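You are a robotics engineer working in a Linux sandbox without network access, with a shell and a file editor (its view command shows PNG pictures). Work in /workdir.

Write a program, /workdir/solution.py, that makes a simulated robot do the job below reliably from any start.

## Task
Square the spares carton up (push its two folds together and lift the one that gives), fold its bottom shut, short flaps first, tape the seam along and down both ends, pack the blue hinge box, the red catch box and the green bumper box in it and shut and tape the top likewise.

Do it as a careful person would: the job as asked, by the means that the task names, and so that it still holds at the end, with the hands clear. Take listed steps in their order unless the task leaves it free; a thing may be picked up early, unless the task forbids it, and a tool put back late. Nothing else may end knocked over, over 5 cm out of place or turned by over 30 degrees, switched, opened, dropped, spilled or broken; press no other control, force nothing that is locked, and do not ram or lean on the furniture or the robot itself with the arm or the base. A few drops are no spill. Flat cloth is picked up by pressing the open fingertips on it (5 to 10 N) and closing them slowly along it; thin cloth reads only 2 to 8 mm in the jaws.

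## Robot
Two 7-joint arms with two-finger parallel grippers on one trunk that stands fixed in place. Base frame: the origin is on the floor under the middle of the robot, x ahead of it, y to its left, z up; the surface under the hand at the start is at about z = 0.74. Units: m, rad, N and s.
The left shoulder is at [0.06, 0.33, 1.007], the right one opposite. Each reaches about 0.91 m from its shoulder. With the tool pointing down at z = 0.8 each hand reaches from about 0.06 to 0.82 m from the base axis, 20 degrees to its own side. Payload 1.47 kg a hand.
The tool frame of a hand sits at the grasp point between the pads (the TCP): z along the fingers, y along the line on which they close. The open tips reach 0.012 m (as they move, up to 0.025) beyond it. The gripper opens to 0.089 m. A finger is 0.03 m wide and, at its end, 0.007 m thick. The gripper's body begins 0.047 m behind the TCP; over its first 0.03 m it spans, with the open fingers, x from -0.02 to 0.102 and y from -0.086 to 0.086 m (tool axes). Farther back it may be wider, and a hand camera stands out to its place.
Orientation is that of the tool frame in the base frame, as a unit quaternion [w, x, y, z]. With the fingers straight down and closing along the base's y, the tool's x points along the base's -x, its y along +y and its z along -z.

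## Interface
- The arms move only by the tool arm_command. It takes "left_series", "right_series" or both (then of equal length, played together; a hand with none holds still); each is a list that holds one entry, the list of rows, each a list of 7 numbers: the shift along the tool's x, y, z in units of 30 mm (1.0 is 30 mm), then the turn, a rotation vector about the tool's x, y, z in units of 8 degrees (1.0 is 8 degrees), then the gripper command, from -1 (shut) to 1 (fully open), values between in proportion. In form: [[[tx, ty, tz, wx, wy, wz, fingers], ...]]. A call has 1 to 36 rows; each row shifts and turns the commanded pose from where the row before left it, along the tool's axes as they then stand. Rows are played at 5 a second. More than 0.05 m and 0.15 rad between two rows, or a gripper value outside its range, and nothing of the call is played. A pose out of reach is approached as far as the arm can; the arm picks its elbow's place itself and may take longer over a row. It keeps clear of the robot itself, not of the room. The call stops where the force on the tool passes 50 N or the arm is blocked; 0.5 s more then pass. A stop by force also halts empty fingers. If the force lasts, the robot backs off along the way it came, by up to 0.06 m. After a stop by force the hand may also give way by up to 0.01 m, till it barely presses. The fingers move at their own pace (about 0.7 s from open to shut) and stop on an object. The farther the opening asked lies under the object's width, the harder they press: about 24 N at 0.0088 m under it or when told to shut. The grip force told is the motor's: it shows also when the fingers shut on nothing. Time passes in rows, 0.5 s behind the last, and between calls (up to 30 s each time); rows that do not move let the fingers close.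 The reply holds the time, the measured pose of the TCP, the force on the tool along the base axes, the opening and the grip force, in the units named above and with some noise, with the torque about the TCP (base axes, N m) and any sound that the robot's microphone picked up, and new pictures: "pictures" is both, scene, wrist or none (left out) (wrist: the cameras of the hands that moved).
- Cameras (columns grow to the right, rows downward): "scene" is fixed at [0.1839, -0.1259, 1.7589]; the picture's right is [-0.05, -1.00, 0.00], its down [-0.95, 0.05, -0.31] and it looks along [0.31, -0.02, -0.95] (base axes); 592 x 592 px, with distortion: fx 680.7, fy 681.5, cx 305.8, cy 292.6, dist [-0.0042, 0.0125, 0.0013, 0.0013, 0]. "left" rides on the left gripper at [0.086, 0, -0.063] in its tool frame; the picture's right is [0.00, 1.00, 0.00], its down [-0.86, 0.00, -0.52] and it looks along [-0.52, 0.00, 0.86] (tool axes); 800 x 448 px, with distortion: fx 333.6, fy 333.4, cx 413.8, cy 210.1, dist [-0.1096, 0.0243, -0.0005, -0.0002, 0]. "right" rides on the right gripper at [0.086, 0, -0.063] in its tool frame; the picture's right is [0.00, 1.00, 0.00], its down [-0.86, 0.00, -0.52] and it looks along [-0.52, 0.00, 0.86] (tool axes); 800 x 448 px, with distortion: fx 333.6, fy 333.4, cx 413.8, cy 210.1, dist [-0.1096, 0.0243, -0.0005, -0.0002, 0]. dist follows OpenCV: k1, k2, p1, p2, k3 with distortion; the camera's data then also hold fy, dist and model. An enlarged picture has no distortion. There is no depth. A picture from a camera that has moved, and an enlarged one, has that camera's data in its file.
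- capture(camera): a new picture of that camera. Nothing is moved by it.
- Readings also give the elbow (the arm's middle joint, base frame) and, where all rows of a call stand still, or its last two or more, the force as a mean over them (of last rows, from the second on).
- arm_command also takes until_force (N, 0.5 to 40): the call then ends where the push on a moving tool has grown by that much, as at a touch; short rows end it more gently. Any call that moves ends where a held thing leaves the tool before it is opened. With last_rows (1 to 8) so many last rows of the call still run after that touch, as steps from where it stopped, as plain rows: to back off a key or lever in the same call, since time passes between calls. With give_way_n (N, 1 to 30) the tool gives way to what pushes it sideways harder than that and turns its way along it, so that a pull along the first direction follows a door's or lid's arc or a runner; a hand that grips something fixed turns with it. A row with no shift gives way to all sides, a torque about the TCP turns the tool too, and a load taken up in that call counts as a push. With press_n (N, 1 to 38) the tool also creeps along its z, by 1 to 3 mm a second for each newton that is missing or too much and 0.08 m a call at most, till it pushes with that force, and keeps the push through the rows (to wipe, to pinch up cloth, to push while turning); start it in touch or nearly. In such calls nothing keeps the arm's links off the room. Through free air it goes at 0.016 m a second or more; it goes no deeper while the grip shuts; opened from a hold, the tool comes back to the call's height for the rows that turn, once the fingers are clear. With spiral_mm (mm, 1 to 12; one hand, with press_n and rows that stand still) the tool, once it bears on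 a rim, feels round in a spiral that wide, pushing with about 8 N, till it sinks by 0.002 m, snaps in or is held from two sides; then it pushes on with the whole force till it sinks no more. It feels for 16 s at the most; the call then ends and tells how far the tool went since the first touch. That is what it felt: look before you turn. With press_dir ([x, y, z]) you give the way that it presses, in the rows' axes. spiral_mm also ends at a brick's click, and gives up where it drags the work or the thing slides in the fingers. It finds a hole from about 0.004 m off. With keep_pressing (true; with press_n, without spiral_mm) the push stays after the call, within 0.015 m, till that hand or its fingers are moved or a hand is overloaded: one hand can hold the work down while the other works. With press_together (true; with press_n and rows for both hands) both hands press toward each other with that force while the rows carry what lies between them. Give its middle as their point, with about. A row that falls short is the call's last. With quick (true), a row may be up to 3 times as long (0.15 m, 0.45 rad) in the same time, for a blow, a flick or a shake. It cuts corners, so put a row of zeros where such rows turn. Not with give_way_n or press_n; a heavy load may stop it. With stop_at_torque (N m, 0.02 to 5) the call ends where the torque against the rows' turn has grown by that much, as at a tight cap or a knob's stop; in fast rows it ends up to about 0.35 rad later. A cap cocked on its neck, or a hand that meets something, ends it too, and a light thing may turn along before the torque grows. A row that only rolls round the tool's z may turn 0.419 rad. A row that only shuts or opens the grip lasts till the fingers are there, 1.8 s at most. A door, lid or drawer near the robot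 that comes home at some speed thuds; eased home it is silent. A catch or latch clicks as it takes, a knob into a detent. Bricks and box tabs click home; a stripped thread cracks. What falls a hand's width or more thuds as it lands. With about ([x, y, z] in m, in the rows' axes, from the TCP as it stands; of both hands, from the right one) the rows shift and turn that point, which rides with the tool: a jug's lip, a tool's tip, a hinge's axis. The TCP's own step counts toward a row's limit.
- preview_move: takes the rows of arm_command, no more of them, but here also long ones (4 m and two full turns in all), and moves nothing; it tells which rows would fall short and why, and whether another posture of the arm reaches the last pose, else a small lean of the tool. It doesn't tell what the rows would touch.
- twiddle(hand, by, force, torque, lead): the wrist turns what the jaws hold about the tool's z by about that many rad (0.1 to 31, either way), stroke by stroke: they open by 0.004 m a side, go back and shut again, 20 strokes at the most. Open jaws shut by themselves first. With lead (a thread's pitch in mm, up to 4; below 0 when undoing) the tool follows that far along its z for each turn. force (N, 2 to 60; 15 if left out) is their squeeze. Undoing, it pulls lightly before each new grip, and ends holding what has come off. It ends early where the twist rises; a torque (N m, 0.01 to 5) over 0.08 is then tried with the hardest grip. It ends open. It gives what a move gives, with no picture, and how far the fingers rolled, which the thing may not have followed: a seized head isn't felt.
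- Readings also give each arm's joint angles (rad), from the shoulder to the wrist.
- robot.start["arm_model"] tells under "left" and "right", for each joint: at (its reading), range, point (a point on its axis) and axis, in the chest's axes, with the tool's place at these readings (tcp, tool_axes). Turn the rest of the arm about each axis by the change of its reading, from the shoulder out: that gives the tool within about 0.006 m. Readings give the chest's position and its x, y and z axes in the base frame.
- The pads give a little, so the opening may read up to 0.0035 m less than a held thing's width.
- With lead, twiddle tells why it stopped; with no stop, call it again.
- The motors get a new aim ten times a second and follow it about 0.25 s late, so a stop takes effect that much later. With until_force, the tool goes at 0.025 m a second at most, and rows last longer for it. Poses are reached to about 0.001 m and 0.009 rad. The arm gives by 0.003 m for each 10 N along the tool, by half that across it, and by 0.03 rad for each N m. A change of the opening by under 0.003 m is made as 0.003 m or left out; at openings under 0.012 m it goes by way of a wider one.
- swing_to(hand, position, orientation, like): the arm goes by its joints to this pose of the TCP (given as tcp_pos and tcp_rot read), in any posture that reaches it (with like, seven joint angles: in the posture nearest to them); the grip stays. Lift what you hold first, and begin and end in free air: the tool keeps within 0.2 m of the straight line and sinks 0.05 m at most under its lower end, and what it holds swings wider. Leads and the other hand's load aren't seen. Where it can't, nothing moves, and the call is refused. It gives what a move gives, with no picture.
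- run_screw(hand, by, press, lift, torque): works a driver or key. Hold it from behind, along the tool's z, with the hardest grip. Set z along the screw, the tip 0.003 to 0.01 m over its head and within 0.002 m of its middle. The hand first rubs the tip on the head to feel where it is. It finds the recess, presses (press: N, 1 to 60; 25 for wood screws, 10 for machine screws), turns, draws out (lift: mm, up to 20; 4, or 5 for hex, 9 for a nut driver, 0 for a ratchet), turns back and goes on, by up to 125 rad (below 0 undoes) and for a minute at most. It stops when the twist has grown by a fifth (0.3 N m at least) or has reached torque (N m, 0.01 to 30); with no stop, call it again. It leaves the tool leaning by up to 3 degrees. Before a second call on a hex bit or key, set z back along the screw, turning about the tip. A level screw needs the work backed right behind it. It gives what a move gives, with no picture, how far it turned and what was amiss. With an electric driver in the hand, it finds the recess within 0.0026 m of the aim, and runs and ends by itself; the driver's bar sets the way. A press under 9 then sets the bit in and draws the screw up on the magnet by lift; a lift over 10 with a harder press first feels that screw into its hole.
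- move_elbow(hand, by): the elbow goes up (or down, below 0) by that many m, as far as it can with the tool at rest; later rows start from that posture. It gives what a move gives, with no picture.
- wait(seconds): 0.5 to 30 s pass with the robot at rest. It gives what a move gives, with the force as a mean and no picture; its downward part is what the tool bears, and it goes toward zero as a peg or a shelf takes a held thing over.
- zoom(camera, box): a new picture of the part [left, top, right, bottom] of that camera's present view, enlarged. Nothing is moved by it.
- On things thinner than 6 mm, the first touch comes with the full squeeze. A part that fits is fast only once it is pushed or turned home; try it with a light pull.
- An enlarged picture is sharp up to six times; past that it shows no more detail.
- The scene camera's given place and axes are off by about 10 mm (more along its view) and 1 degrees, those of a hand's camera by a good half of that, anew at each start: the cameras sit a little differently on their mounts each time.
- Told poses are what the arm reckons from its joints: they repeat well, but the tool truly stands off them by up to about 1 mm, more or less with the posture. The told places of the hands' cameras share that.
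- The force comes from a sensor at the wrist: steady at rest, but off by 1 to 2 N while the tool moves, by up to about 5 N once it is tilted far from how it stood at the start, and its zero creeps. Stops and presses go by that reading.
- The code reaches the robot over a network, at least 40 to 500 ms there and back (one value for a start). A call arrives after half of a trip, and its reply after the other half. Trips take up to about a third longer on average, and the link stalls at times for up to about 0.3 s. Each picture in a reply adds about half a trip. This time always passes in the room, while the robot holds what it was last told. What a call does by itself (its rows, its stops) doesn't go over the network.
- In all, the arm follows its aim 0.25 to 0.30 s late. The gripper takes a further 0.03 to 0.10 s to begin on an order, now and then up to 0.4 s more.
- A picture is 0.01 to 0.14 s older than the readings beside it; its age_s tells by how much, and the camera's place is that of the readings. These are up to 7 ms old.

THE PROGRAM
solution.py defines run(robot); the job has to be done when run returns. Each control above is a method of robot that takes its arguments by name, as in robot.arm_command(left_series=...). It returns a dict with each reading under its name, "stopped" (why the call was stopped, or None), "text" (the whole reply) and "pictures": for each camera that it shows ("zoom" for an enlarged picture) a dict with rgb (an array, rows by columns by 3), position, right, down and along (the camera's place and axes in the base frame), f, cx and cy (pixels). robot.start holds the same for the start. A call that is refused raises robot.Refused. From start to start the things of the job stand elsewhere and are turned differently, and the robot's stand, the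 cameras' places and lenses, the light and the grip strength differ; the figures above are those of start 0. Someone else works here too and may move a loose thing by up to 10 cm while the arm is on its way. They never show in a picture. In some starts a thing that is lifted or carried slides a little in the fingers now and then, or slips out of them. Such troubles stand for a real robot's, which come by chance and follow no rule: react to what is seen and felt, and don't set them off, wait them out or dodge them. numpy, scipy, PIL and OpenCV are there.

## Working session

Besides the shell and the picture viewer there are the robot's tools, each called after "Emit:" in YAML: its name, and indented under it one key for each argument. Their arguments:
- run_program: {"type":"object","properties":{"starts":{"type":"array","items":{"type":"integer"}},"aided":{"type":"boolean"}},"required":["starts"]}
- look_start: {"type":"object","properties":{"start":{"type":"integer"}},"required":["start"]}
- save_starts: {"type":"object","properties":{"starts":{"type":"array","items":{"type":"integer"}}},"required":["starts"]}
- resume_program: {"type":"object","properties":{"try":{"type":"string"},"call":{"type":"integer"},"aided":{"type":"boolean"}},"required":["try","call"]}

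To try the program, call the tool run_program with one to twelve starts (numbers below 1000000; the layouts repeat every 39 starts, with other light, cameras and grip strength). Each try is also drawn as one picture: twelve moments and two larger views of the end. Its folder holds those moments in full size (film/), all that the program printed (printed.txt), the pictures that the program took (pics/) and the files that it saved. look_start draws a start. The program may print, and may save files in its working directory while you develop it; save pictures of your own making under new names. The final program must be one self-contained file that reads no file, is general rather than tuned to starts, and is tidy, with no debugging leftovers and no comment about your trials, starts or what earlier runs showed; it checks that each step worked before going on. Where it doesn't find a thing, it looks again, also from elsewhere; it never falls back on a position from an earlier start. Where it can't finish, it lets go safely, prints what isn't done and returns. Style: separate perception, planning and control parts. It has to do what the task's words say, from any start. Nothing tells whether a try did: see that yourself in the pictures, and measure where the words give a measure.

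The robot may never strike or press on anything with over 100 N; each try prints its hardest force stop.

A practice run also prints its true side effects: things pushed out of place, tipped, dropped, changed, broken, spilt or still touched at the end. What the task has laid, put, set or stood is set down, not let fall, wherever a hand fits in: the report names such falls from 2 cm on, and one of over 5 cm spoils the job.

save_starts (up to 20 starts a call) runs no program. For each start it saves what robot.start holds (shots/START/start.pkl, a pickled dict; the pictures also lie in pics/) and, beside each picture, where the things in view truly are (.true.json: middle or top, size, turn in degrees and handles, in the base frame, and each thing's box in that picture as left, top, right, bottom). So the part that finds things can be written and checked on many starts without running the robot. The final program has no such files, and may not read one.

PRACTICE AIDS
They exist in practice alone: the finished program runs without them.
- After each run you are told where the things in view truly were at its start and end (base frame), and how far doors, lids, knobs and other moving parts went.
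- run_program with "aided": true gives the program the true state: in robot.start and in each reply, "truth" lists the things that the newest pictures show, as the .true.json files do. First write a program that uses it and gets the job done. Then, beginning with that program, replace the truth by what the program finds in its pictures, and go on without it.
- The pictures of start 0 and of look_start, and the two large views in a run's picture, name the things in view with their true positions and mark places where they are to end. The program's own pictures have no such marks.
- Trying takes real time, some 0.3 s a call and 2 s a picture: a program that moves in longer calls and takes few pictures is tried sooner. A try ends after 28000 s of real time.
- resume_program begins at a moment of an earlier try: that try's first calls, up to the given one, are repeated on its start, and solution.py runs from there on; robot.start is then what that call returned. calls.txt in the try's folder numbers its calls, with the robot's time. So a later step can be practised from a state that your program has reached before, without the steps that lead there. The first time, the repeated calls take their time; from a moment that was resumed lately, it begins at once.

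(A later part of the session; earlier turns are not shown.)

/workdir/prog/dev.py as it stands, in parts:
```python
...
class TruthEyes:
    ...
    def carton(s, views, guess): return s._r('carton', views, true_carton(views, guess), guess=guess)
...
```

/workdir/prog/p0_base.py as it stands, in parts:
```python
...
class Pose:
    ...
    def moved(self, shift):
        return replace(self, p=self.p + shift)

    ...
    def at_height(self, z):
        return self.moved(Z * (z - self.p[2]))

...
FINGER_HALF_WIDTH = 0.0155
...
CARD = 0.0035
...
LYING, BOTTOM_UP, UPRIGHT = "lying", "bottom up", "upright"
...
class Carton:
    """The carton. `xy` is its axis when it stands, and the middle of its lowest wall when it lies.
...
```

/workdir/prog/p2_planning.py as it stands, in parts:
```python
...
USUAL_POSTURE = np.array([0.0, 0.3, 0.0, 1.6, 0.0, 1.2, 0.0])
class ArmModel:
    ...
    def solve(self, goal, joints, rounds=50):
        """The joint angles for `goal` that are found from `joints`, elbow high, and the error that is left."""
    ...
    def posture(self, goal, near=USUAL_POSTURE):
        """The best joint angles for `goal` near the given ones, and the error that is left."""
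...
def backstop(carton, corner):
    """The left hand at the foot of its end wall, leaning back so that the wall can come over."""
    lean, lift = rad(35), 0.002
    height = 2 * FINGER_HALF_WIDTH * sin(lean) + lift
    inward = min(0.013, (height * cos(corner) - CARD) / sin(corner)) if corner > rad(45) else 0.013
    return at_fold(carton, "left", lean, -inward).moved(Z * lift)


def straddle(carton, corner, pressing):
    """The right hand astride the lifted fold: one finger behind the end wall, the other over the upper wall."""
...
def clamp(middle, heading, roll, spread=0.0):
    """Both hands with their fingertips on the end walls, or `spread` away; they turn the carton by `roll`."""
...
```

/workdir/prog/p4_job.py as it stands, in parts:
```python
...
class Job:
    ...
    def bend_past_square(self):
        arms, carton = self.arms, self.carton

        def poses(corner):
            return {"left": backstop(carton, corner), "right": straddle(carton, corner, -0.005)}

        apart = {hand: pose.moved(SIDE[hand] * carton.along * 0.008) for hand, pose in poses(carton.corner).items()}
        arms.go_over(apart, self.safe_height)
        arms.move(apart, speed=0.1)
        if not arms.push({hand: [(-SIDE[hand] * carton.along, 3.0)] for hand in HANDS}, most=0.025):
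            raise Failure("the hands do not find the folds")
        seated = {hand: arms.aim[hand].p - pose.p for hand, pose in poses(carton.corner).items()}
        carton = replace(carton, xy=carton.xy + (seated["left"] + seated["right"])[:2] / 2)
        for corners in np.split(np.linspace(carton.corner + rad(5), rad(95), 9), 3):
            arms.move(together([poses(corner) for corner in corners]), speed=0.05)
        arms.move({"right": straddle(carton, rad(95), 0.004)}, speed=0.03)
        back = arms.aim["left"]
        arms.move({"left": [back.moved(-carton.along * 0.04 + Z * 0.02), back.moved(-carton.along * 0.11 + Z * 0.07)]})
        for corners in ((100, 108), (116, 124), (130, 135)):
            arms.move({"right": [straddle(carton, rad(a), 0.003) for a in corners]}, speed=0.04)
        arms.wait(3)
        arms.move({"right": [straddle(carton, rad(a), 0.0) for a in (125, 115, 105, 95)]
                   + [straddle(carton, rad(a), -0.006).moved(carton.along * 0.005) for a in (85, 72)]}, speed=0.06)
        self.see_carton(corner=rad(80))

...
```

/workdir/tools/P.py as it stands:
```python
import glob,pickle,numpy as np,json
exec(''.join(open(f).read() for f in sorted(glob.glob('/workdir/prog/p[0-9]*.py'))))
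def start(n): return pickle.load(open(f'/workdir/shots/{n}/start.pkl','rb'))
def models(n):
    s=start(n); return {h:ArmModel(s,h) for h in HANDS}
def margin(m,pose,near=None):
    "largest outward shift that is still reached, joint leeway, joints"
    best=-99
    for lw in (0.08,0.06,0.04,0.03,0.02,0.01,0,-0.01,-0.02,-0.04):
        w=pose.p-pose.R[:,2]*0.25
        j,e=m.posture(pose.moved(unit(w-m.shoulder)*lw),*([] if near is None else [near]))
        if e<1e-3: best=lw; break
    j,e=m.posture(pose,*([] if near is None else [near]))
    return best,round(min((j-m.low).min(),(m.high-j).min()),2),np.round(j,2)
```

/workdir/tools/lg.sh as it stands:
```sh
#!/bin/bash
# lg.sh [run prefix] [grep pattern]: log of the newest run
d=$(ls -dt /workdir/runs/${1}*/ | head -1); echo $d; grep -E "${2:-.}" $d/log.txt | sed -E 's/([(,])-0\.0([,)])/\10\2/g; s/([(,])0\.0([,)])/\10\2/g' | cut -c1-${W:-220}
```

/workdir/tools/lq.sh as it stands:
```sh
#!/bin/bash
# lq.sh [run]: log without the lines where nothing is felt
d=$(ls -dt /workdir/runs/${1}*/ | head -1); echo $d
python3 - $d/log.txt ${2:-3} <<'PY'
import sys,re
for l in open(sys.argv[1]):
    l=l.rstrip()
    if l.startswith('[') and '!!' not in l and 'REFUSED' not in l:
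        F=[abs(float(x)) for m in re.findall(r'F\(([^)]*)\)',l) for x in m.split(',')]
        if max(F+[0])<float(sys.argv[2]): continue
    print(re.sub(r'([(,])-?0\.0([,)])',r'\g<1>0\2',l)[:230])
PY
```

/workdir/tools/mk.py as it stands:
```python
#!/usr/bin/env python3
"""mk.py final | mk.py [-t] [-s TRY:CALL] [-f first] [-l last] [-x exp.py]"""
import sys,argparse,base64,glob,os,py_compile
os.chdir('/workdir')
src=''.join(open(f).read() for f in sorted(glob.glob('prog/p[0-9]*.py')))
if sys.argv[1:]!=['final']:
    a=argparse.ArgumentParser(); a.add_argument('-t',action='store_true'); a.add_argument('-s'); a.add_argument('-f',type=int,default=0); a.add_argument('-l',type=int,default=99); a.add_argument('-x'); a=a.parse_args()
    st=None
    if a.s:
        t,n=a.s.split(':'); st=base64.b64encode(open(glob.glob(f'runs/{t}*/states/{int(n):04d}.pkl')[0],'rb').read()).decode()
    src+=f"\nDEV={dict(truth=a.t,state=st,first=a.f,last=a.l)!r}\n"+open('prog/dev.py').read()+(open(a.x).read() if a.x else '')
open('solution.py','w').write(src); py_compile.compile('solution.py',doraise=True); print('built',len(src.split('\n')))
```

```bash
cd /workdir; W=500 tools/lg.sh; cat $(ls -dt runs/*/ | head -1)/joints.txt; python3 - <<'E'
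exec(open('/workdir/tools/P.py').read())
m=models(3)['right']; print(m.low,m.high); print(np.round(m.points,3)); print(np.round(m.axes,2)); print(m.zero)
E
```

```text
/workdir/runs/051_start3/
q (-2.42,-0.54,2.24,1.12,0.54,1.74,0.99) (0.22,-0.24,1.24)
-- stand_bottom_up @118
-- carry bottom up (0.4400,-0.1800) h-127.0 a90.0 (0,0,0,0,0,0,0,0) -68 22 @118
[119] 195s x24 |l F(-1.0,-0.8,2.7) |r F(-2.4,-1.0,-1.1)
[120] 197s x7 |l F(-1.1,-0.8,2.6) |r F(-2.1,-0.6,-1.1)
[121] 198s x4 |l F(-1.2,-0.5,2.7) e(-17,-1,-0) |r F(-2.1,-0.7,-0.9) e(21,0,-0) !! right hand out of reach, : row 1 (row 1: the arm would meet the robot's body; short by 0.003 m and 0.0 rad) rq(-1.94,2.03,0.83,2.58,-3.08,0.35,2.57) el(0.01,-0.57,0.84)
fail the left and right hand stopped short (reach)
[122] 199s move_elbow |r F(-2.1,-0.8,-1.0) !! right hand out of reach, : row 1 rq(-1.94,2.03,0.83,2.58,-3.08,0.35,2.57) el(0.01,-0.57,0.84)
right hand would fall short: row 1 (row 1: the arm would meet the robot's body; short by 0.03 m and 0.0 rad; another posture of the arm reaches the last pose)
[123] 200s move_elbow |r F(-2.1,-0.8,-1.0) !! right hand out of reach, : row 1 rq(-1.94,2.03,0.83,2.58,-3.08,0.35,2.57) el(0.01,-0.57,0.84)
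right hand would fall short: row 1 (row 1: the arm would meet the robot's body; short by 0.03 m and 0.0 rad; another posture of the arm reaches the last pose)
[124] 201s move_elbow |r F(-2.0,-0.7,-0.9) !! right hand out of reach, : row 1 rq(-1.94,2.03,0.83,2.58,-3.08,0.35,2.57) el(0.01,-0.57,0.84)
right hand would fall short: row 1 (row 1: the arm would meet the robot's body; short by 0.03 m and 0.0 rad; another posture of the arm reaches the last pose)
FINISHED
end @124 cpu 1
119 (-0.18,0.37,0.23,2.00,1.49,1.22,-0.45)(0.21,0.35,1.26) (-1.79,1.65,1.49,2.79,-2.70,0.50,2.95)(0.05,-0.63,0.98)
120 (-0.16,0.73,0.21,1.92,1.53,1.18,-0.73)(0.29,0.36,1.19) (-1.96,2.02,0.83,2.59,-3.08,0.34,2.58)(0.00,-0.57,0.85)
121 (-0.15,0.72,0.22,1.93,1.55,1.17,-0.74)(0.29,0.35,1.19) (-1.94,2.03,0.83,2.58,-3.08,0.35,2.57)(0.01,-0.57,0.84)
122 (-0.15,0.72,0.22,1.93,1.55,1.17,-0.74)(0.29,0.35,1.19) (-1.94,2.03,0.83,2.58,-3.08,0.35,2.57)(0.01,-0.57,0.84)
123 (-0.15,0.72,0.22,1.93,1.55,1.17,-0.74)(0.29,0.35,1.19) (-1.94,2.03,0.83,2.58,-3.08,0.35,2.57)(0.01,-0.57,0.84)
124 (-0.15,0.72,0.22,1.93,1.55,1.17,-0.74)(0.29,0.35,1.19) (-1.94,2.03,0.83,2.58,-3.08,0.35,2.57)(0.01,-0.57,0.84)
[-3.05433 -2.02458 -3.05433 -0.05236 -3.05433 -1.65806 -3.05433] [3.05433 2.05949 3.05433 3.15905 3.05433 3.10669 3.05433]
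[[ 0.06  -0.33   1.007]
 [ 0.06  -0.33   1.007]
 [ 0.006 -0.393  1.288]
 [ 0.046 -0.363  1.303]
 [ 0.321 -0.144  1.318]
 [ 0.321 -0.144  1.318]
 [ 0.379 -0.096  1.221]]
[[ 0.    0.    1.  ]
 [-0.76  0.65  0.  ]
 [-0.18 -0.22  0.96]
 [-0.62  0.78  0.06]
 [ 0.76  0.62 -0.18]
 [-0.63  0.78 -0.  ]
 [-0.   -0.   -1.  ]]
[ 0.86551 -0.28676 -0.19949  2.03052 -0.05707  1.39365 -2.45725]
```

```bash
cd /workdir; python3 - <<'E'
s=open('prog/p2_planning.py').read()
s=s.replace("""    lean, lift = rad(35), 0.002
    height = 2 * FINGER_HALF_WIDTH * sin(lean) + lift
    inward = min(0.013, (height * cos(corner) - CARD) / sin(corner)) if corner > rad(45) else 0.013
""","""    lean, lift = rad(44), 0.002
    height = 2 * FINGER_HALF_WIDTH * sin(lean) + lift - CARD
    inward = min(0.014, (height * cos(corner) - CARD) / sin(corner))
""")
open('prog/p2_planning.py','w').write(s)
s=open('prog/p4_job.py').read()
s=s.replace("np.linspace(carton.corner + rad(5), rad(95), 9), 3)","np.linspace(carton.corner + rad(5), rad(108), 12), 4)")
s=s.replace("""straddle(carton, rad(95), 0.004)}""","""straddle(carton, rad(108), 0.003)}""")
s=s.replace("((100, 108), (116, 124), (130, 135))","((116, 124), (130, 135))")
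s=s.replace("back.moved(-carton.along * 0.04 + Z * 0.02), back.moved(-carton.along * 0.11 + Z * 0.07)","back.moved(-carton.along * 0.05 + Z * 0.025), back.moved(-carton.along * 0.11 + Z * 0.07)")
open('prog/p4_job.py','w').write(s)
E
tools/mk.py -t
```

```text
built 1321
```

Emit:
run_program:
  starts: [2,3]
  aided: true

```text
start 2: the program ran to its end; ended at 195 s after 131 calls; force stops 0; side effects: none; picture: runs/052_start2/film.png
truly, at the start (base frame, m): spares carton middle [0.549, -0.235, 0.742], turned -137.0 degrees; blue hinge box middle [0.638, 0.032, 0.758], turned -37.0 degrees; spares carton inside top [0.519, -0.202, 0.813], turned -137.0 degrees; red catch box middle [0.712, 0.138, 0.759], turned -170.0 degrees; green bumper box middle [0.511, 0.075, 0.754], turned -41.0 degrees; spares carton back wall middle [0.447, -0.33, 0.751], turned to 178.0 degrees (shut 90.0, open 0.0); spares carton back top flap middle [0.506, -0.393, 0.751], turned to 0.0 degrees (shut 90.0, open 0.0); spares carton back bottom flap middle [0.388, -0.267, 0.751], turned to 0.0 degrees (shut 90.0, open 0.0); spares carton right bottom flap middle [0.369, -0.29, 0.744], turned to -0.0 degrees (shut 90.0, open 0.0); spares carton front top flap middle [0.608, -0.298, 0.742], turned to 0.0 degrees (shut 90.0, open 0.0); spares carton left wall middle [0.571, -0.214, 0.748], turned to 2.0 degrees (shut 90.0, open 0.0); spares carton left top flap middle [0.628, -0.274, 0.748], turned to 0.0 degrees (shut 90.0, open 0.0); spares carton front bottom flap middle [0.49, -0.171, 0.742], turned to 0.0 degrees (shut 90.0, open 0.0); spares carton left bottom flap middle [0.515, -0.154, 0.748], turned to 0.0 degrees (shut 90.0, open 0.0)
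truly, at the end (base frame, m): spares carton middle [0.527, -0.029, 0.742], turned -115.0 degrees; blue hinge box middle [0.645, 0.31, 0.758], turned 10.0 degrees; red catch box middle [0.391, 0.31, 0.759], turned -170.0 degrees; spares carton left wall middle [0.569, 0.061, 0.814], turned to 88.1 degrees (shut 90.0, open 0.0); spares carton right wall middle [0.483, -0.124, 0.814], turned to 88.1 degrees (shut 90.0, open 0.0); spares carton left top flap middle [0.644, 0.026, 0.814], turned to 0.0 degrees (shut 90.0, open 0.0); spares carton left bottom flap middle [0.494, 0.096, 0.814], turned to 0.3 degrees (shut 90.0, open 0.0); spares carton right top flap middle [0.557, -0.159, 0.813], turned to -0.1 degrees (shut 90.0, open 0.0); spares carton right bottom flap middle [0.408, -0.089, 0.813], turned to -0.0 degrees (shut 90.0, open 0.0); spares carton back wall middle [0.525, -0.033, 0.885], turned to 91.9 degrees (shut 90.0, open 0.0); spares carton back top flap middle [0.603, -0.07, 0.885], turned to 0.5 degrees (shut 90.0, open 0.0); spares carton back bottom flap middle [0.447, 0.003, 0.885], turned to 0.0 degrees (shut 90.0, open 0.0); spares carton front top flap middle [0.605, -0.066, 0.742], turned to 0.1 degrees (shut 90.0, open 0.0); spares carton front bottom flap middle [0.449, 0.007, 0.742], turned to 0.3 degrees (shut 90.0, open 0.0)
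truly, parts that move: spares carton back wall turns from 90 (shut) to 0 (open) degrees: 178 at the start, 45 to 178 on the way, 91.9 at the end; spares carton back top flap turns from 90 (shut) to 0 (open) degrees: 0 at the start, 0 to 0.6 on the way, 0.5 at the end; spares carton back bottom flap turns from 90 (shut) to 0 (open) degrees: 0 at the start, 0 to 0 on the way, 0 at the end; spares carton right bottom flap turns from 90 (shut) to 0 (open) degrees: -0 at the start, -0 to -0 on the way, -0 at the end; spares carton front top flap turns from 90 (shut) to 0 (open) degrees: 0 at the start, 0 to 0.1 on the way, 0.1 at the end; spares carton left wall turns from 90 (shut) to 0 (open) degrees: 2 at the start, 2 to 135 on the way, 88.1 at the end; spares carton left top flap turns from 90 (shut) to 0 (open) degrees: 0 at the start, 0 to 0 on the way, 0 at the end; spares carton front bottom flap turns from 90 (shut) to 0 (open) degrees: 0 at the start, -0.1 to 0.3 on the way, 0.3 at the end
FAILED Failure('the left and right hand stopped short (reach)')

start 3: the program ran to its end; ended at 808 s after 418 calls; force stops 0; side effects: none; picture: runs/052_start3/film.png
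truly, at the start (base frame, m): spares carton middle [0.593, 0.01, 0.742], turned -78.0 degrees; blue hinge box middle [0.466, 0.181, 0.758], turned 81.0 degrees; spares carton inside top [0.55, 0.001, 0.813], turned -78.0 degrees; red catch box middle [0.74, 0.273, 0.759], turned -170.0 degrees; green bumper box middle [0.799, 0.096, 0.754], turned -101.0 degrees; spares carton back bottom flap middle [0.538, -0.144, 0.751], turned to 0.0 degrees (shut 90.0, open 0.0); spares carton front bottom flap middle [0.509, -0.007, 0.742], turned to 0.0 degrees (shut 90.0, open 0.0); spares carton left bottom flap middle [0.507, 0.023, 0.748], turned to 0.0 degrees (shut 90.0, open 0.0); spares carton left wall middle [0.587, 0.04, 0.748], turned to 2.0 degrees (shut 90.0, open 0.0); spares carton back wall middle [0.622, -0.127, 0.751], turned to 178.0 degrees (shut 90.0, open 0.0); spares carton left top flap middle [0.668, 0.057, 0.748], turned to 0.0 degrees (shut 90.0, open 0.0)
truly, at the end (base frame, m): spares carton middle [0.508, -0.235, 0.792], turned -128.0 degrees; blue hinge box middle [0.495, -0.136, 0.765], turned 139.0 degrees; spares carton left top flap middle [0.492, -0.139, 0.839], turned to 89.9 degrees (shut 90.0, open 0.0); spares carton front top flap middle [0.48, -0.213, 0.843], turned to 90.2 degrees (shut 90.0, open 0.0); spares carton back top flap middle [0.422, -0.17, 0.843], turned to 90.3 degrees (shut 90.0, open 0.0); spares carton right top flap middle [0.41, -0.243, 0.839], turned to 89.9 degrees (shut 90.0, open 0.0); spares carton left wall middle [0.514, -0.111, 0.792], turned to 89.0 degrees (shut 90.0, open 0.0); spares carton back wall middle [0.394, -0.148, 0.792], turned to 91.0 degrees (shut 90.0, open 0.0); spares carton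 right wall middle [0.388, -0.272, 0.792], turned to 89.0 degrees (shut 90.0, open 0.0); spares carton left bottom flap middle [0.492, -0.139, 0.745], turned to 89.7 degrees (shut 90.0, open 0.0); red tape gun middle [0.688, -0.517, 0.769], turned 5.0 degrees
truly, parts that move: spares carton back bottom flap turns from 90 (shut) to 0 (open) degrees: 0 at the start, 0 to 90.3 on the way, 90 at the end; spares carton front bottom flap turns from 90 (shut) to 0 (open) degrees: 0 at the start, 0 to 90.3 on the way, 90 at the end; spares carton left bottom flap turns from 90 (shut) to 0 (open) degrees: 0 at the start, 0 to 146.1 on the way, 89.7 at the end; spares carton left wall turns from 90 (shut) to 0 (open) degrees: 2 at the start, 2 to 135 on the way, 89 at the end; spares carton back wall turns from 90 (shut) to 0 (open) degrees: 178 at the start, 45 to 178 on the way, 91 at the end; spares carton left top flap turns from 90 (shut) to 0 (open) degrees: 0 at the start, 0 to 140.8 on the way, 89.9 at the end; spares carton front top flap turns from 90 (shut) to 0 (open) degrees: 0 at the start, -87.4 to 90.3 on the way, 90.2 at the end; spares carton right bottom flap turns from 90 (shut) to 0 (open) degrees: -0 at the start, -0 to 146.8 on the way, 89.7 at the end
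```

```bash
cd /workdir; for d in $(ls -d runs/052*); do echo $d; grep -E "FAILED|FINISHED|^end|====" $d/log.txt | tail -3 | cut -c1-300; done; awk 'NR<14 || NR%5==0' runs/052_start3/joints.txt | head -50
```

```text
runs/052_start2
==== step 2 standing it bottom up @128
FAILED Failure('the left and right hand stopped short (reach)') in run>stand_bottom_up>carry>move
end @131 cpu 9
runs/052_start3
==== step 10 taping the top @363
FINISHED
end @418 cpu 24
1 (0.14,-0.17,0.18,1.98,-0.18,0.83,0.41)(0.06,0.32,1.30) (0.87,-0.29,-0.20,2.03,-0.06,1.39,-2.46)(0.05,-0.36,1.30)
2 (0.14,-0.18,0.18,1.99,-0.19,0.81,0.42)(0.06,0.32,1.30) (0.87,-0.29,-0.20,2.03,-0.06,1.39,-2.46)(0.05,-0.36,1.30)
3 (0.14,-0.18,0.18,1.99,-0.19,0.81,0.42)(0.06,0.32,1.30) (0.05,-0.26,-0.05,2.08,-0.02,0.78,0.01)(0.04,-0.33,1.30)
4 (0.14,-0.18,0.18,1.99,-0.19,0.81,0.42)(0.06,0.32,1.30) (0.05,-0.26,-0.04,2.08,-0.02,0.78,0.01)(0.04,-0.33,1.30)
7 (0.19,0.29,0.35,1.55,0.04,1.28,1.83)(0.19,0.29,1.27) (0.04,0.23,-0.00,1.59,0.13,1.39,1.05)(0.18,-0.33,1.28)
10 (0.31,0.17,0.33,1.93,0.07,0.90,2.52)(0.15,0.28,1.29) (0.08,0.00,-0.01,2.09,0.21,1.03,1.62)(0.11,-0.33,1.30)
13 (0.03,-0.03,0.24,2.33,0.24,0.83,-1.62)(0.10,0.32,1.30) (0.08,0.00,-0.01,2.09,0.21,1.03,1.62)(0.11,-0.33,1.30)
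14 (0.03,-0.03,0.24,2.33,0.24,0.83,-1.62)(0.10,0.32,1.30) (0.08,0.00,-0.01,2.09,0.21,1.03,1.62)(0.11,-0.33,1.30)
15 (0.03,-0.03,0.24,2.33,0.24,0.83,-1.62)(0.10,0.32,1.30) (0.08,0.00,-0.01,2.09,0.21,1.03,1.62)(0.11,-0.33,1.30)
17 (0.04,0.11,0.25,2.39,0.25,0.63,-1.64)(0.14,0.31,1.29) (0.08,0.00,-0.01,2.09,0.21,1.03,1.62)(0.11,-0.33,1.30)
18 (0.04,0.20,0.25,2.40,0.25,0.53,-1.66)(0.17,0.31,1.28) (0.08,0.00,-0.01,2.09,0.21,1.03,1.62)(0.11,-0.33,1.30)
19 (0.04,0.20,0.25,2.40,0.24,0.53,-1.66)(0.17,0.31,1.28) (0.08,0.00,-0.01,2.09,0.21,1.03,1.62)(0.11,-0.33,1.30)
20 (0.03,0.08,0.25,2.38,0.25,0.68,-1.64)(0.13,0.32,1.30) (0.08,0.00,-0.01,2.09,0.21,1.03,1.62)(0.11,-0.33,1.30)
22 (-0.13,-0.12,0.20,2.62,-0.04,0.47,0.28)(0.08,0.32,1.30) (0.08,0.00,-0.01,2.09,0.21,1.03,1.62)(0.11,-0.33,1.30)
27 (-0.12,-0.21,0.19,2.57,0.00,0.62,0.23)(0.05,0.32,1.30) (0.08,0.00,-0.01,2.09,0.21,1.03,1.62)(0.11,-0.33,1.30)
34 (0.20,1.03,0.16,1.21,-0.34,0.49,0.32)(0.33,0.27,1.11) (0.08,0.00,-0.01,2.09,0.21,1.03,1.62)(0.11,-0.33,1.30)
39 (0.13,0.45,-0.13,2.23,-0.48,0.05,0.68)(0.23,0.31,1.25) (0.08,0.00,-0.01,2.09,0.21,1.03,1.62)(0.11,-0.33,1.30)
45 (0.01,0.20,0.03,2.23,-0.32,0.30,0.50)(0.17,0.33,1.28) (0.08,0.00,-0.01,2.09,0.21,1.03,1.62)(0.11,-0.33,1.30)
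50 (0.37,0.45,0.07,2.24,-0.27,0.07,1.07)(0.22,0.26,1.25) (0.09,0.55,0.14,2.05,0.12,0.17,0.47)(0.25,-0.31,1.23)
57 (0.35,0.48,0.06,1.71,0.13,0.95,1.49)(0.23,0.26,1.24) (-0.76,-0.30,0.75,2.63,0.73,0.76,1.40)(0.05,-0.27,1.30)
62 (0.36,0.64,0.06,1.76,0.15,0.74,1.48)(0.26,0.25,1.21) (-0.74,0.12,0.79,2.68,0.62,0.31,1.43)(0.14,-0.35,1.29)
67 (0.40,0.64,0.04,1.76,0.12,0.74,1.52)(0.26,0.24,1.21) (-0.67,0.14,0.76,2.66,0.55,0.29,1.54)(0.14,-0.35,1.29)
72 (0.40,0.64,0.04,1.76,0.12,0.74,1.52)(0.26,0.24,1.21) (-0.67,0.13,0.76,2.66,0.54,0.29,1.54)(0.14,-0.35,1.29)
77 (0.40,0.64,0.04,1.76,0.12,0.74,1.52)(0.26,0.24,1.21) (-0.67,0.13,0.76,2.66,0.54,0.29,1.54)(0.14,-0.35,1.29)
82 (0.40,0.64,0.04,1.76,0.12,0.74,1.52)(0.26,0.24,1.21) (-0.67,0.14,0.76,2.66,0.55,0.29,1.54)(0.14,-0.35,1.29)
87 (0.40,0.64,0.04,1.76,0.12,0.74,1.52)(0.26,0.24,1.21) (-0.67,0.14,0.76,2.66,0.55,0.29,1.54)(0.14,-0.35,1.29)
92 (0.40,0.64,0.04,1.76,0.12,0.74,1.52)(0.26,0.24,1.21) (-0.67,0.12,0.76,2.66,0.55,0.31,1.54)(0.14,-0.35,1.29)
97 (0.38,0.64,0.06,1.76,0.14,0.74,1.49)(0.26,0.25,1.21) (-0.71,-0.20,0.83,2.59,0.69,0.65,1.53)(0.07,-0.29,1.30)
102 (0.38,0.26,0.04,1.44,0.14,1.42,1.71)(0.18,0.28,1.28) (-0.52,0.39,0.81,1.38,-0.14,1.53,1.31)(0.20,-0.37,1.27)
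109 (0.12,0.77,0.13,1.64,0.78,1.05,0.89)(0.30,0.29,1.18) (-0.67,-0.12,0.86,2.54,0.85,0.60,-0.09)(0.08,-0.30,1.30)
114 (0.10,0.79,0.12,1.61,0.77,1.09,0.87)(0.30,0.30,1.18) (-0.58,0.18,1.02,2.32,0.36,0.43,0.50)(0.15,-0.34,1.29)
119 (-0.04,0.77,0.06,1.40,0.67,1.37,0.90)(0.30,0.34,1.18) (-0.75,-0.13,1.04,2.44,0.81,0.64,0.07)(0.08,-0.29,1.30)
126 (-0.13,0.70,0.25,1.98,1.61,1.13,-0.78)(0.29,0.35,1.20) (0.20,0.27,-0.03,2.79,2.70,1.28,-1.20)(0.19,-0.31,1.28)
131 (0.31,1.01,0.17,1.05,0.72,1.63,1.41)(0.32,0.24,1.12) (0.12,-0.28,-0.57,2.87,1.14,0.98,1.10)(0.02,-0.36,1.30)
138 (0.49,0.50,0.10,1.38,0.31,1.30,1.40)(0.22,0.24,1.24) (0.02,-0.83,-0.09,2.77,0.26,1.01,2.06)(-0.12,-0.34,1.24)
143 (0.59,0.23,0.02,1.27,0.13,1.59,1.92)(0.16,0.26,1.28) (0.14,0.08,-0.22,1.44,0.14,1.71,0.98)(0.13,-0.33,1.29)
150 (0.51,0.19,0.42,2.14,-1.07,0.27,2.80)(0.14,0.26,1.29) (0.01,0.31,0.06,1.79,0.41,1.60,-0.97)(0.20,-0.33,1.27)
155 (0.50,0.13,0.43,2.22,-1.15,0.24,2.89)(0.12,0.27,1.29) (0.01,0.31,0.06,1.78,0.41,1.60,-0.97)(0.20,-0.33,1.27)
160 (0.50,0.14,0.42,2.22,-1.18,0.24,2.92)(0.13,0.27,1.29) (0.06,0.08,-0.13,1.43,0.13,1.71,0.98)(0.14,-0.33,1.29)
167 (0.50,0.14,0.42,2.22,-1.18,0.24,2.92)(0.13,0.27,1.29) (-0.10,0.59,-0.30,2.01,2.07,0.51,-2.31)(0.26,-0.37,1.22)
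173 (0.51,0.13,0.42,2.22,-1.18,0.24,2.92)(0.12,0.27,1.29) (0.28,0.67,-0.07,0.91,0.65,2.01,1.01)(0.28,-0.27,1.20)
178 (0.51,0.13,0.42,2.22,-1.18,0.24,2.92)(0.12,0.27,1.29) (0.27,0.59,-0.08,1.03,0.65,1.98,0.96)(0.26,-0.28,1.22)
183 (0.51,0.13,0.42,2.22,-1.18,0.24,2.92)(0.13,0.27,1.29) (0.14,0.16,-0.10,1.55,0.72,1.84,0.60)(0.16,-0.32,1.29)
188 (0.51,0.13,0.42,2.22,-1.18,0.24,2.92)(0.12,0.27,1.29) (-0.14,-0.20,-0.65,2.24,0.58,2.03,-0.51)(0.04,-0.36,1.30)
193 (0.51,0.13,0.42,2.22,-1.18,0.24,2.92)(0.12,0.27,1.29) (-0.15,-0.17,-0.67,2.23,0.52,2.02,-0.54)(0.04,-0.36,1.30)
198 (0.51,0.13,0.42,2.22,-1.18,0.24,2.92)(0.12,0.27,1.29) (-0.06,-0.26,-0.41,2.14,0.47,1.92,0.03)(0.03,-0.35,1.30)
204 (0.51,0.13,0.42,2.22,-1.18,0.24,2.92)(0.12,0.27,1.29) (-0.05,0.35,-0.34,2.08,1.78,0.43,-2.04)(0.21,-0.35,1.26)
209 (0.48,0.04,0.46,2.23,-0.89,0.27,2.67)(0.10,0.28,1.30) (-0.01,0.36,-0.39,2.08,1.79,0.45,-2.03)(0.21,-0.35,1.26)
216 (0.17,1.02,0.42,1.10,0.54,1.53,1.45)(0.33,0.26,1.12) (0.12,-0.30,-0.60,2.87,1.11,0.98,1.07)(0.02,-0.37,1.30)
221 (-0.50,0.61,0.59,2.29,1.80,0.95,-1.05)(0.25,0.40,1.22) (0.27,0.32,-0.42,2.77,2.22,1.44,-1.13)(0.20,-0.31,1.27)
```

```bash
cd /workdir; tail -4 runs/052_start2/log.txt | cut -c1-330; sed -E 's/^([0-9]+) [^ ]+ /\1 /' runs/052_start2/joints.txt | awk '$1>60' | awk '{k=substr($2,1,12)} k!=p{print} {p=k}' | awk 'NR%2==0 || $1>118'; echo; sed -E 's/^([0-9]+) [^ ]+ /\1 /' runs/052_start3/joints.txt | awk '$1>119 && $1<132'
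```

```text
[130] 195s x7 |l F(-0.7,0.7,0.6) e(-0,1,26) |r F(-0.1,-0.4,0.4) e(0,-0,36) !! right hand out of reach, : row 5 (row 5: the arm would meet the robot's body; short by 0.01 m and 0.0 rad) rq(1.18,-2.01,-2.27,2.71,-3.06,0.46,2.59) el(0.00,-0.58,0.85)
FAILED Failure('the left and right hand stopped short (reach)') in run>stand_bottom_up>carry>move
   snap lew=88 riw=88 letf=0 lebf=0 ritf=-0 ribf=-0 baw=92 batf=0 babf=0 frtf=0 frbf=0
end @131 cpu 9
62 (0.07,0.11,-0.38,2.57,1.06,0.34,-0.90)(0.14,-0.34,1.29)
64 (0.07,0.15,-0.36,2.56,1.14,0.33,-0.97)(0.15,-0.34,1.29)
67 (0.06,0.15,-0.36,2.56,1.14,0.34,-0.98)(0.15,-0.34,1.29)
70 (0.55,-0.06,-0.42,2.51,0.28,0.33,0.26)(0.10,-0.33,1.30)
74 (0.48,-0.31,-0.45,2.73,0.24,0.57,1.86)(0.03,-0.37,1.30)
76 (0.69,0.05,-0.54,2.71,0.91,0.34,1.30)(0.12,-0.31,1.30)
78 (0.68,0.07,-0.53,2.70,0.93,0.35,1.28)(0.13,-0.31,1.30)
80 (0.68,0.07,-0.53,2.70,0.93,0.35,1.28)(0.13,-0.31,1.30)
82 (0.70,0.08,-0.51,2.68,0.94,0.34,1.31)(0.13,-0.31,1.29)
84 (0.71,0.08,-0.52,2.68,0.89,0.34,1.37)(0.13,-0.30,1.29)
86 (0.72,0.09,-0.52,2.68,0.87,0.34,1.40)(0.13,-0.30,1.29)
89 (0.72,0.03,-0.53,2.69,0.76,0.35,1.49)(0.12,-0.31,1.30)
91 (0.68,-0.07,-0.54,2.71,0.58,0.38,1.62)(0.10,-0.33,1.30)
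93 (0.66,-0.21,-0.50,2.67,0.29,0.51,1.93)(0.06,-0.36,1.30)
95 (0.64,-0.22,-0.46,2.65,0.28,0.53,1.96)(0.06,-0.36,1.30)
97 (0.60,-0.23,-0.53,2.74,0.32,0.47,1.81)(0.06,-0.36,1.30)
99 (0.49,0.30,-0.46,1.39,0.26,1.54,1.09)(0.19,-0.29,1.27)
103 (0.91,-0.04,-0.69,2.65,0.93,0.40,-0.19)(0.10,-0.33,1.30)
107 (0.92,-0.03,-0.68,2.64,0.95,0.40,-0.18)(0.11,-0.32,1.30)
113 (0.89,-0.12,-0.61,2.61,0.68,0.42,0.11)(0.09,-0.34,1.30)
115 (0.91,-0.03,-0.50,2.40,0.59,0.50,0.36)(0.10,-0.32,1.30)
118 (0.92,0.11,-0.45,2.29,0.71,0.49,0.33)(0.13,-0.28,1.29)
120 (0.92,0.21,-0.41,2.22,0.79,0.47,0.30)(0.14,-0.26,1.28)
121 (0.90,0.27,-0.38,2.20,0.85,0.45,0.25)(0.15,-0.24,1.28)
124 (0.85,-0.10,-0.49,2.48,0.56,0.50,0.33)(0.09,-0.33,1.30)
125 (0.77,-0.25,-0.43,2.39,0.31,0.70,0.56)(0.05,-0.37,1.30)
126 (0.53,0.43,-0.51,1.15,0.34,1.67,1.13)(0.21,-0.27,1.25)
129 (1.37,-1.63,-1.63,2.83,-2.73,0.56,3.02)(0.05,-0.63,0.99)
130 (1.18,-2.01,-2.27,2.71,-3.06,0.46,2.59)(0.00,-0.58,0.85)

120 (-0.71,-0.34,0.89,2.33,0.81,0.93,0.13)(0.04,-0.26,1.29)
121 (-0.35,0.51,0.79,1.13,-0.21,1.66,1.41)(0.24,-0.35,1.24)
124 (0.21,-0.45,-0.05,2.86,2.48,0.71,-0.84)(-0.02,-0.35,1.29)
125 (0.15,0.25,-0.09,2.83,2.61,1.31,-1.20)(0.18,-0.32,1.28)
126 (0.20,0.27,-0.03,2.79,2.70,1.28,-1.20)(0.19,-0.31,1.28)
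127 (0.20,0.27,-0.03,2.78,2.72,1.27,-1.20)(0.19,-0.31,1.28)
128 (0.21,0.27,-0.02,2.78,2.73,1.27,-1.21)(0.19,-0.31,1.27)
129 (0.21,0.27,-0.02,2.78,2.74,1.27,-1.21)(0.19,-0.30,1.28)
130 (0.11,-0.33,-0.56,2.88,1.11,0.98,1.14)(0.01,-0.36,1.30)
131 (0.12,-0.28,-0.57,2.87,1.14,0.98,1.10)(0.02,-0.36,1.30)
```

```bash
cd /workdir; head -12 runs/052_start3/log.txt | cut -c1-200; grep -c . runs/052_start3/calls.txt; grep -c capture runs/052_start3/calls.txt; grep -E "swing|reach" runs/052_start3/log.txt | cut -c1-220; tools/lq.sh 052_start3 99 | grep -E ">>|!!|====" | sed -n '/step 2/,$p' | cut -c1-190
```

```text
==== step 0 finding the things @0
-- survey @0
[1] 5s swing_to |l F(-0.1,0.3,0.1) lq(0.14,-0.17,0.18,1.98,-0.18,0.83,0.41) el(0.06,0.32,1.30)
[2] 6s x2 |l F(-0.2,0.3,0.1)
[3] 10s swing_to |r F(0.9,1.3,0.0) rq(0.05,-0.26,-0.05,2.08,-0.02,0.78,0.01) el(0.04,-0.33,1.30)
[4] 10s x2 |r F(0.8,1.4,-0.5)
[7] 15s x14 |l F(0.3,0.4,0.3) |r F(-0.1,0.4,-0.3)
[10] 18s x7 |l F(0.3,0.3,0.4) |r F(0.3,0.2,-0.7)
  >> flat lying (0.5940,0.0104) h-78.0 a2.0 (0,0,0,0,0,0,0,0)
  >> box blue (0.4660,0.1810) h81.0
  >> box red (0.7400,0.2730) h-170.0
  >> box green (0.7990,0.0960) h-101.0
418
53
[1] 5s swing_to |l F(-0.1,0.3,0.1) lq(0.14,-0.17,0.18,1.98,-0.18,0.83,0.41) el(0.06,0.32,1.30)
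[3] 10s swing_to |r F(0.9,1.3,0.0) rq(0.05,-0.26,-0.05,2.08,-0.02,0.78,0.01) el(0.04,-0.33,1.30)
==== step 2 standing it bottom up @123
[131] 215s x6 |l F(-2.5,0.2,1.1) e(-12,2,8) |r F(1.1,-1.1,-0.8) e(5,-0,7) !! stopped in row 5 (right hand): touch
  >> carton bottom up (0.4415,-0.1780) h-126.4 a89.0 (0,0,0,0,0,-0,0,0)
==== step 3 folding the bottom's short flaps @136
  >> carton bottom up (0.4417,-0.1775) h-126.8 a88.5 (0,89,0,88,1,-0,0,0)
==== step 4 folding the bottom's long flaps @145
  >> carton bottom up (0.4441,-0.1805) h-126.8 a88.4 (90,90,53,90,-2,-0,3,0)
==== step 5 taping the bottom @161
  >> gun gun (0.6860,-0.5150) h5.0
  >> hold pose (-0.0582,-0.0166,0.0026) z(0.738,0.000,-0.675)
[178] 322s x2 |l F(-1.8,-1.1,19.6) |r F(-2.7,-0.5,-4.4) e(-3,1,0) r(-0.2,1.2,-0.4) g22.0 !! heard: rip
[180] 326s x9 |l F(-1.6,-1.2,19.6) |r F(-3.2,-0.8,-4.3) e(-2,2,0) r(0,1.4,-0.5) g22.0 !! heard: rip
[183] 332s x2 |l F(-1.6,-0.3,19.1) |r F(0.8,-1.4,1.7) e(-1,1,1) g22.0 !! heard: rip
[185] 336s x10 |l F(-1.9,-0.8,19.4) |r F(0,-1.2,3.5) e(-1,1,3) r(-0.1,0.9,0) g22.0 !! heard: rip
[186] 338s x12 |l F(-1.6,-1.1,19.3) |r F(-0.3,-0.9,1.3) e(-1,0,2) r(-0.1,1.1,-0.2) g22.0 !! heard: rip, rip
[187] 342s x13 |l F(-1.6,-1.0,19.3) |r F(-0.1,-1.0,0.8) r(-0.1,1.1,-0.3) g22.0 !! heard: rip, rip
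[188] 344s x10 |l F(-1.6,-0.7,19.3) |r F(0.6,-1.3,0) e(-1,-1,1) r(0,0.8,-0.5) g22.0 !! heard: rip, rip
[192] 350s x2 |l F(-1.7,-0.9,19.4) |r F(4.1,-1.5,-5.4) e(2,-0,1) r(-0.4,-1.3,-0.2) g22.0 !! heard: rip
[194] 353s x7 |l F(-1.7,-0.4,19.1) |r F(5.8,-1.1,-5.1) e(2,-0,0) r(-0.3,-1.6,-0.3) g22.0 !! heard: rip
[199] 360s x2 |l F(-1.4,-0.8,19.4) |r F(2.6,-0.9,-4.8) r(-0.4,-0.5,-0.6) g22.0 !! heard: snap
  >> hold pose (-0.0579,-0.0165,0.0034) z(0.747,0.000,-0.665)
[206] 377s x7 |r F(-1.6,-0.7,-3.0) e(-1,0,8) g22.0 !! stopped in row 6 (right hand): touch
  >> carton bottom up (0.4420,-0.1808) h-126.6 a87.4 (90,90,90,90,-0,-0,1,0)
==== step 6 turning the carton over @213
[220] 407s x6 |l F(-1.7,-2.1,3.4) e(-8,-4,9) r(-0.6,0.8,0.1) |r F(0,-0.5,-1.3) e(4,2,12) r(-0.5,0.5,-0.7) !! stopped in row 4 (left hand): touch
  >> carton lying (0.5012,-0.0550) h-101.6 a87.5 (1,-0,1,0,90,90,90,90)
[233] 435s x6 |l F(-2.5,0,2.4) e(-8,3,8) r(-0.2,0.1,0.8) |r F(0.6,-0.9,-0.7) e(6,-1,9) r(-0.7,-0.7,-0.1) !! stopped in row 4 (right hand): touch
  >> carton upright (0.5005,-0.0597) h-104.0 a92.6 (1,-0,1,0,90,90,90,90)
[246] 459s x6 |l F(-1.6,0.4,1.7) e(-9,7,8) r(0.4,0.6,0.9) |r F(0.5,-1.2,-0.7) e(3,-2,8) !! stopped in row 4 (right hand): touch
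  >> carton upright (0.4424,-0.1775) h-128.7 a92.6 (1,-0,1,0,90,90,90,90)
==== step 7 packing the boxes @251
  >> carton upright (0.4499,-0.1830) h-129.1 a92.4 (-51,-0,-50,0,90,90,90,90)
  >> box blue (0.4650,0.3090) h-170.0
[278] 521s x6 |l F(0.2,0.2,0) e(2,1,8) g52.0 !! stopped in row 5 (left hand): touch
  >> carton upright (0.4475,-0.1854) h-129.5 a92.6 (-51,-0,-50,0,90,90,90,90)
  >> box red (0.7400,0.2730) h-170.0
[300] 562s x6 |l F(-0.2,0,1.6) e(-3,0,9) g48.0 !! stopped in row 4 (left hand): touch
  >> carton upright (0.4475,-0.1854) h-129.5 a92.6 (-51,-0,-50,0,90,90,90,90)
  >> carton upright (0.4475,-0.1854) h-129.5 a92.6 (-51,-0,-50,0,90,90,90,90)
  >> box green (0.6300,0.3090) h-80.0
[332] 627s x6 |l F(-0.1,-0.3,0.4) e(-1,-2,5) g39.2 !! stopped in row 6 (left hand): touch
  >> carton upright (0.4475,-0.1854) h-129.5 a92.6 (-51,-0,-50,0,90,90,90,90)
==== step 8 folding the top's short flaps @338
  >> carton upright (0.4475,-0.1855) h-129.4 a92.4 (-51,84,-50,85,90,90,90,90)
==== step 9 folding the top's long flaps @347
  >> carton upright (0.4515,-0.1910) h-128.0 a91.3 (89,90,53,90,90,90,90,90)
==== step 10 taping the top @363
  >> gun gun (0.6860,-0.5150) h5.0
  >> hold pose (-0.0578,-0.0174,0.0034) z(0.741,0.000,-0.671)
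[384] 744s x2 |l F(-2.5,0.1,22.5) |r F(-3.2,-1.1,-4.5) e(-2,1,0) r(0.2,1.3,-0.1) g22.0 !! heard: rip
[385] 746s x9 |l F(-2.4,0,22.5) |r F(-3.5,-0.9,-4.8) e(-2,1,0) r(0.3,1.2,0) g22.0 !! heard: rip
[388] 752s x2 |l F(-2.6,0.7,22.1) |r F(1.6,-1.4,5.5) e(-0,1,3) g22.0 !! heard: rip
[389] 754s x10 |l F(-2.5,0.6,22.0) |r F(0.2,-1.5,3.3) e(-0,1,2) r(0.2,1.1,0) g22.0 !! heard: rip
[390] 758s x12 |l F(-2.4,0.4,22.1) |r F(-0.4,-1.1,1.3) r(0,1.2,-0.1) g22.0 !! heard: rip, rip
[391] 761s x13 |l F(-2.4,0.4,22.1) |r F(0.4,-1.2,0.7) r(0,0.8,-0.2) g22.0 !! heard: rip, rip
[392] 763s x10 |l F(-2.3,0.5,22.1) |r F(0.5,-1.4,0.4) g22.0 !! heard: rip, rip
[397] 770s x2 |l F(-2.6,-0.1,22.3) |r F(5.7,-1.0,-4.8) e(3,0,-0) r(0,-1.4,-0.3) g22.0 !! heard: rip
[398] 772s x7 |l F(-2.4,0.2,22.4) |r F(4.8,-1.4,-5.0) e(3,1,0) r(0,-1.2,-0.2) g22.0 !! heard: rip
[404] 781s x2 |l F(-2.3,0,22.4) |r F(2.8,-1.0,-4.5) r(0.4,-0.7,-0.1) g22.0 !! heard: snap
  >> hold pose (-0.0585,-0.0173,0.0036) z(0.744,0.000,-0.668)
[411] 796s x7 |r F(-1.5,-0.8,-2.3) e(-0,2,8) g22.0 !! stopped in row 6 (right hand): touch
  >> carton upright (0.4510,-0.1914) h-128.1 a90.7 (90,90,90,90,90,90,90,90)
```

```bash
cd /workdir; python3 - <<'E'
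exec(open('/workdir/tools/P.py').read())
m=models(2)['right']
c=Carton(LYING,np.array([.527,-.029]),rad(-115),rad(88))
g=clamp(c.middle,c.heading,rad(-68),.03)['right']
for q in ([0.53,0.43,-0.51,1.15,0.34,1.67,1.13],[-0.35,0.51,0.79,1.13,-0.21,1.66,1.41],USUAL_POSTURE):
    q=np.array(q)
    print(np.round(m.posture(g.at_height(.97),q)[0],2), np.round(m.posture(g,q)[0],2))
for roll in (-68,-60,-50,-45,-40):
  for h in (-115,-105,-95):
    c=Carton(LYING,np.array([.527,-.029]),rad(h),rad(88))
    g=clamp(c.middle,c.heading,rad(roll),.0)['right']
    print(roll,h,np.round(m.solve(g,np.array([0,.2,0,2.7,2.3,1.2,-1.2]))[0],2))
E
```

```text
[ 0.83  0.21 -0.75  2.95 -0.5  -1.39  2.04] [ 0.53  0.25 -0.32  2.87  2.79  1.35 -1.17]
[-0.25  0.16  0.35  2.97 -0.45 -1.31  1.85] [-0.7   0.36  0.76  2.84  2.66  1.2  -1.45]
[ 0.26 -0.47  0.01  2.87  2.67  0.65 -0.92] [-0.04  0.24  0.19  2.86  2.73  1.3  -1.28]
-68 -115 [-0.13  0.29  0.37  2.8   2.82  1.25 -1.33]
-68 -105 [ 0.07  0.32  0.04  2.69  2.49  1.24 -1.18]
-68 -95 [ 0.01  0.39 -0.01  2.54  2.19  1.23 -1.07]
-60 -115 [ 0.02  0.21  0.23  2.78  2.8   1.12 -1.12]
-60 -105 [ 0.07  0.27  0.05  2.67  2.45  1.11 -1.  ]
-60 -95 [ 0.02  0.35  0.    2.52  2.14  1.12 -0.9 ]
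-50 -115 [ 0.12  0.16  0.15  2.74  2.72  0.96 -0.88]
-50 -105 [ 0.07  0.23  0.06  2.63  2.36  0.98 -0.77]
-50 -95 [ 0.02  0.31  0.02  2.49  2.05  1.01 -0.65]
-45 -115 [ 0.12  0.14  0.14  2.72  2.66  0.89 -0.76]
-45 -105 [ 0.07  0.22  0.07  2.61  2.3   0.92 -0.64]
-45 -95 [ 0.02  0.3   0.02  2.48  1.99  0.97 -0.53]
-40 -115 [ 0.12  0.13  0.14  2.7   2.59  0.83 -0.63]
-40 -105 [ 0.07  0.21  0.07  2.59  2.23  0.87 -0.51]
-40 -95 [ 0.02  0.3   0.03  2.46  1.92  0.93 -0.39]
```

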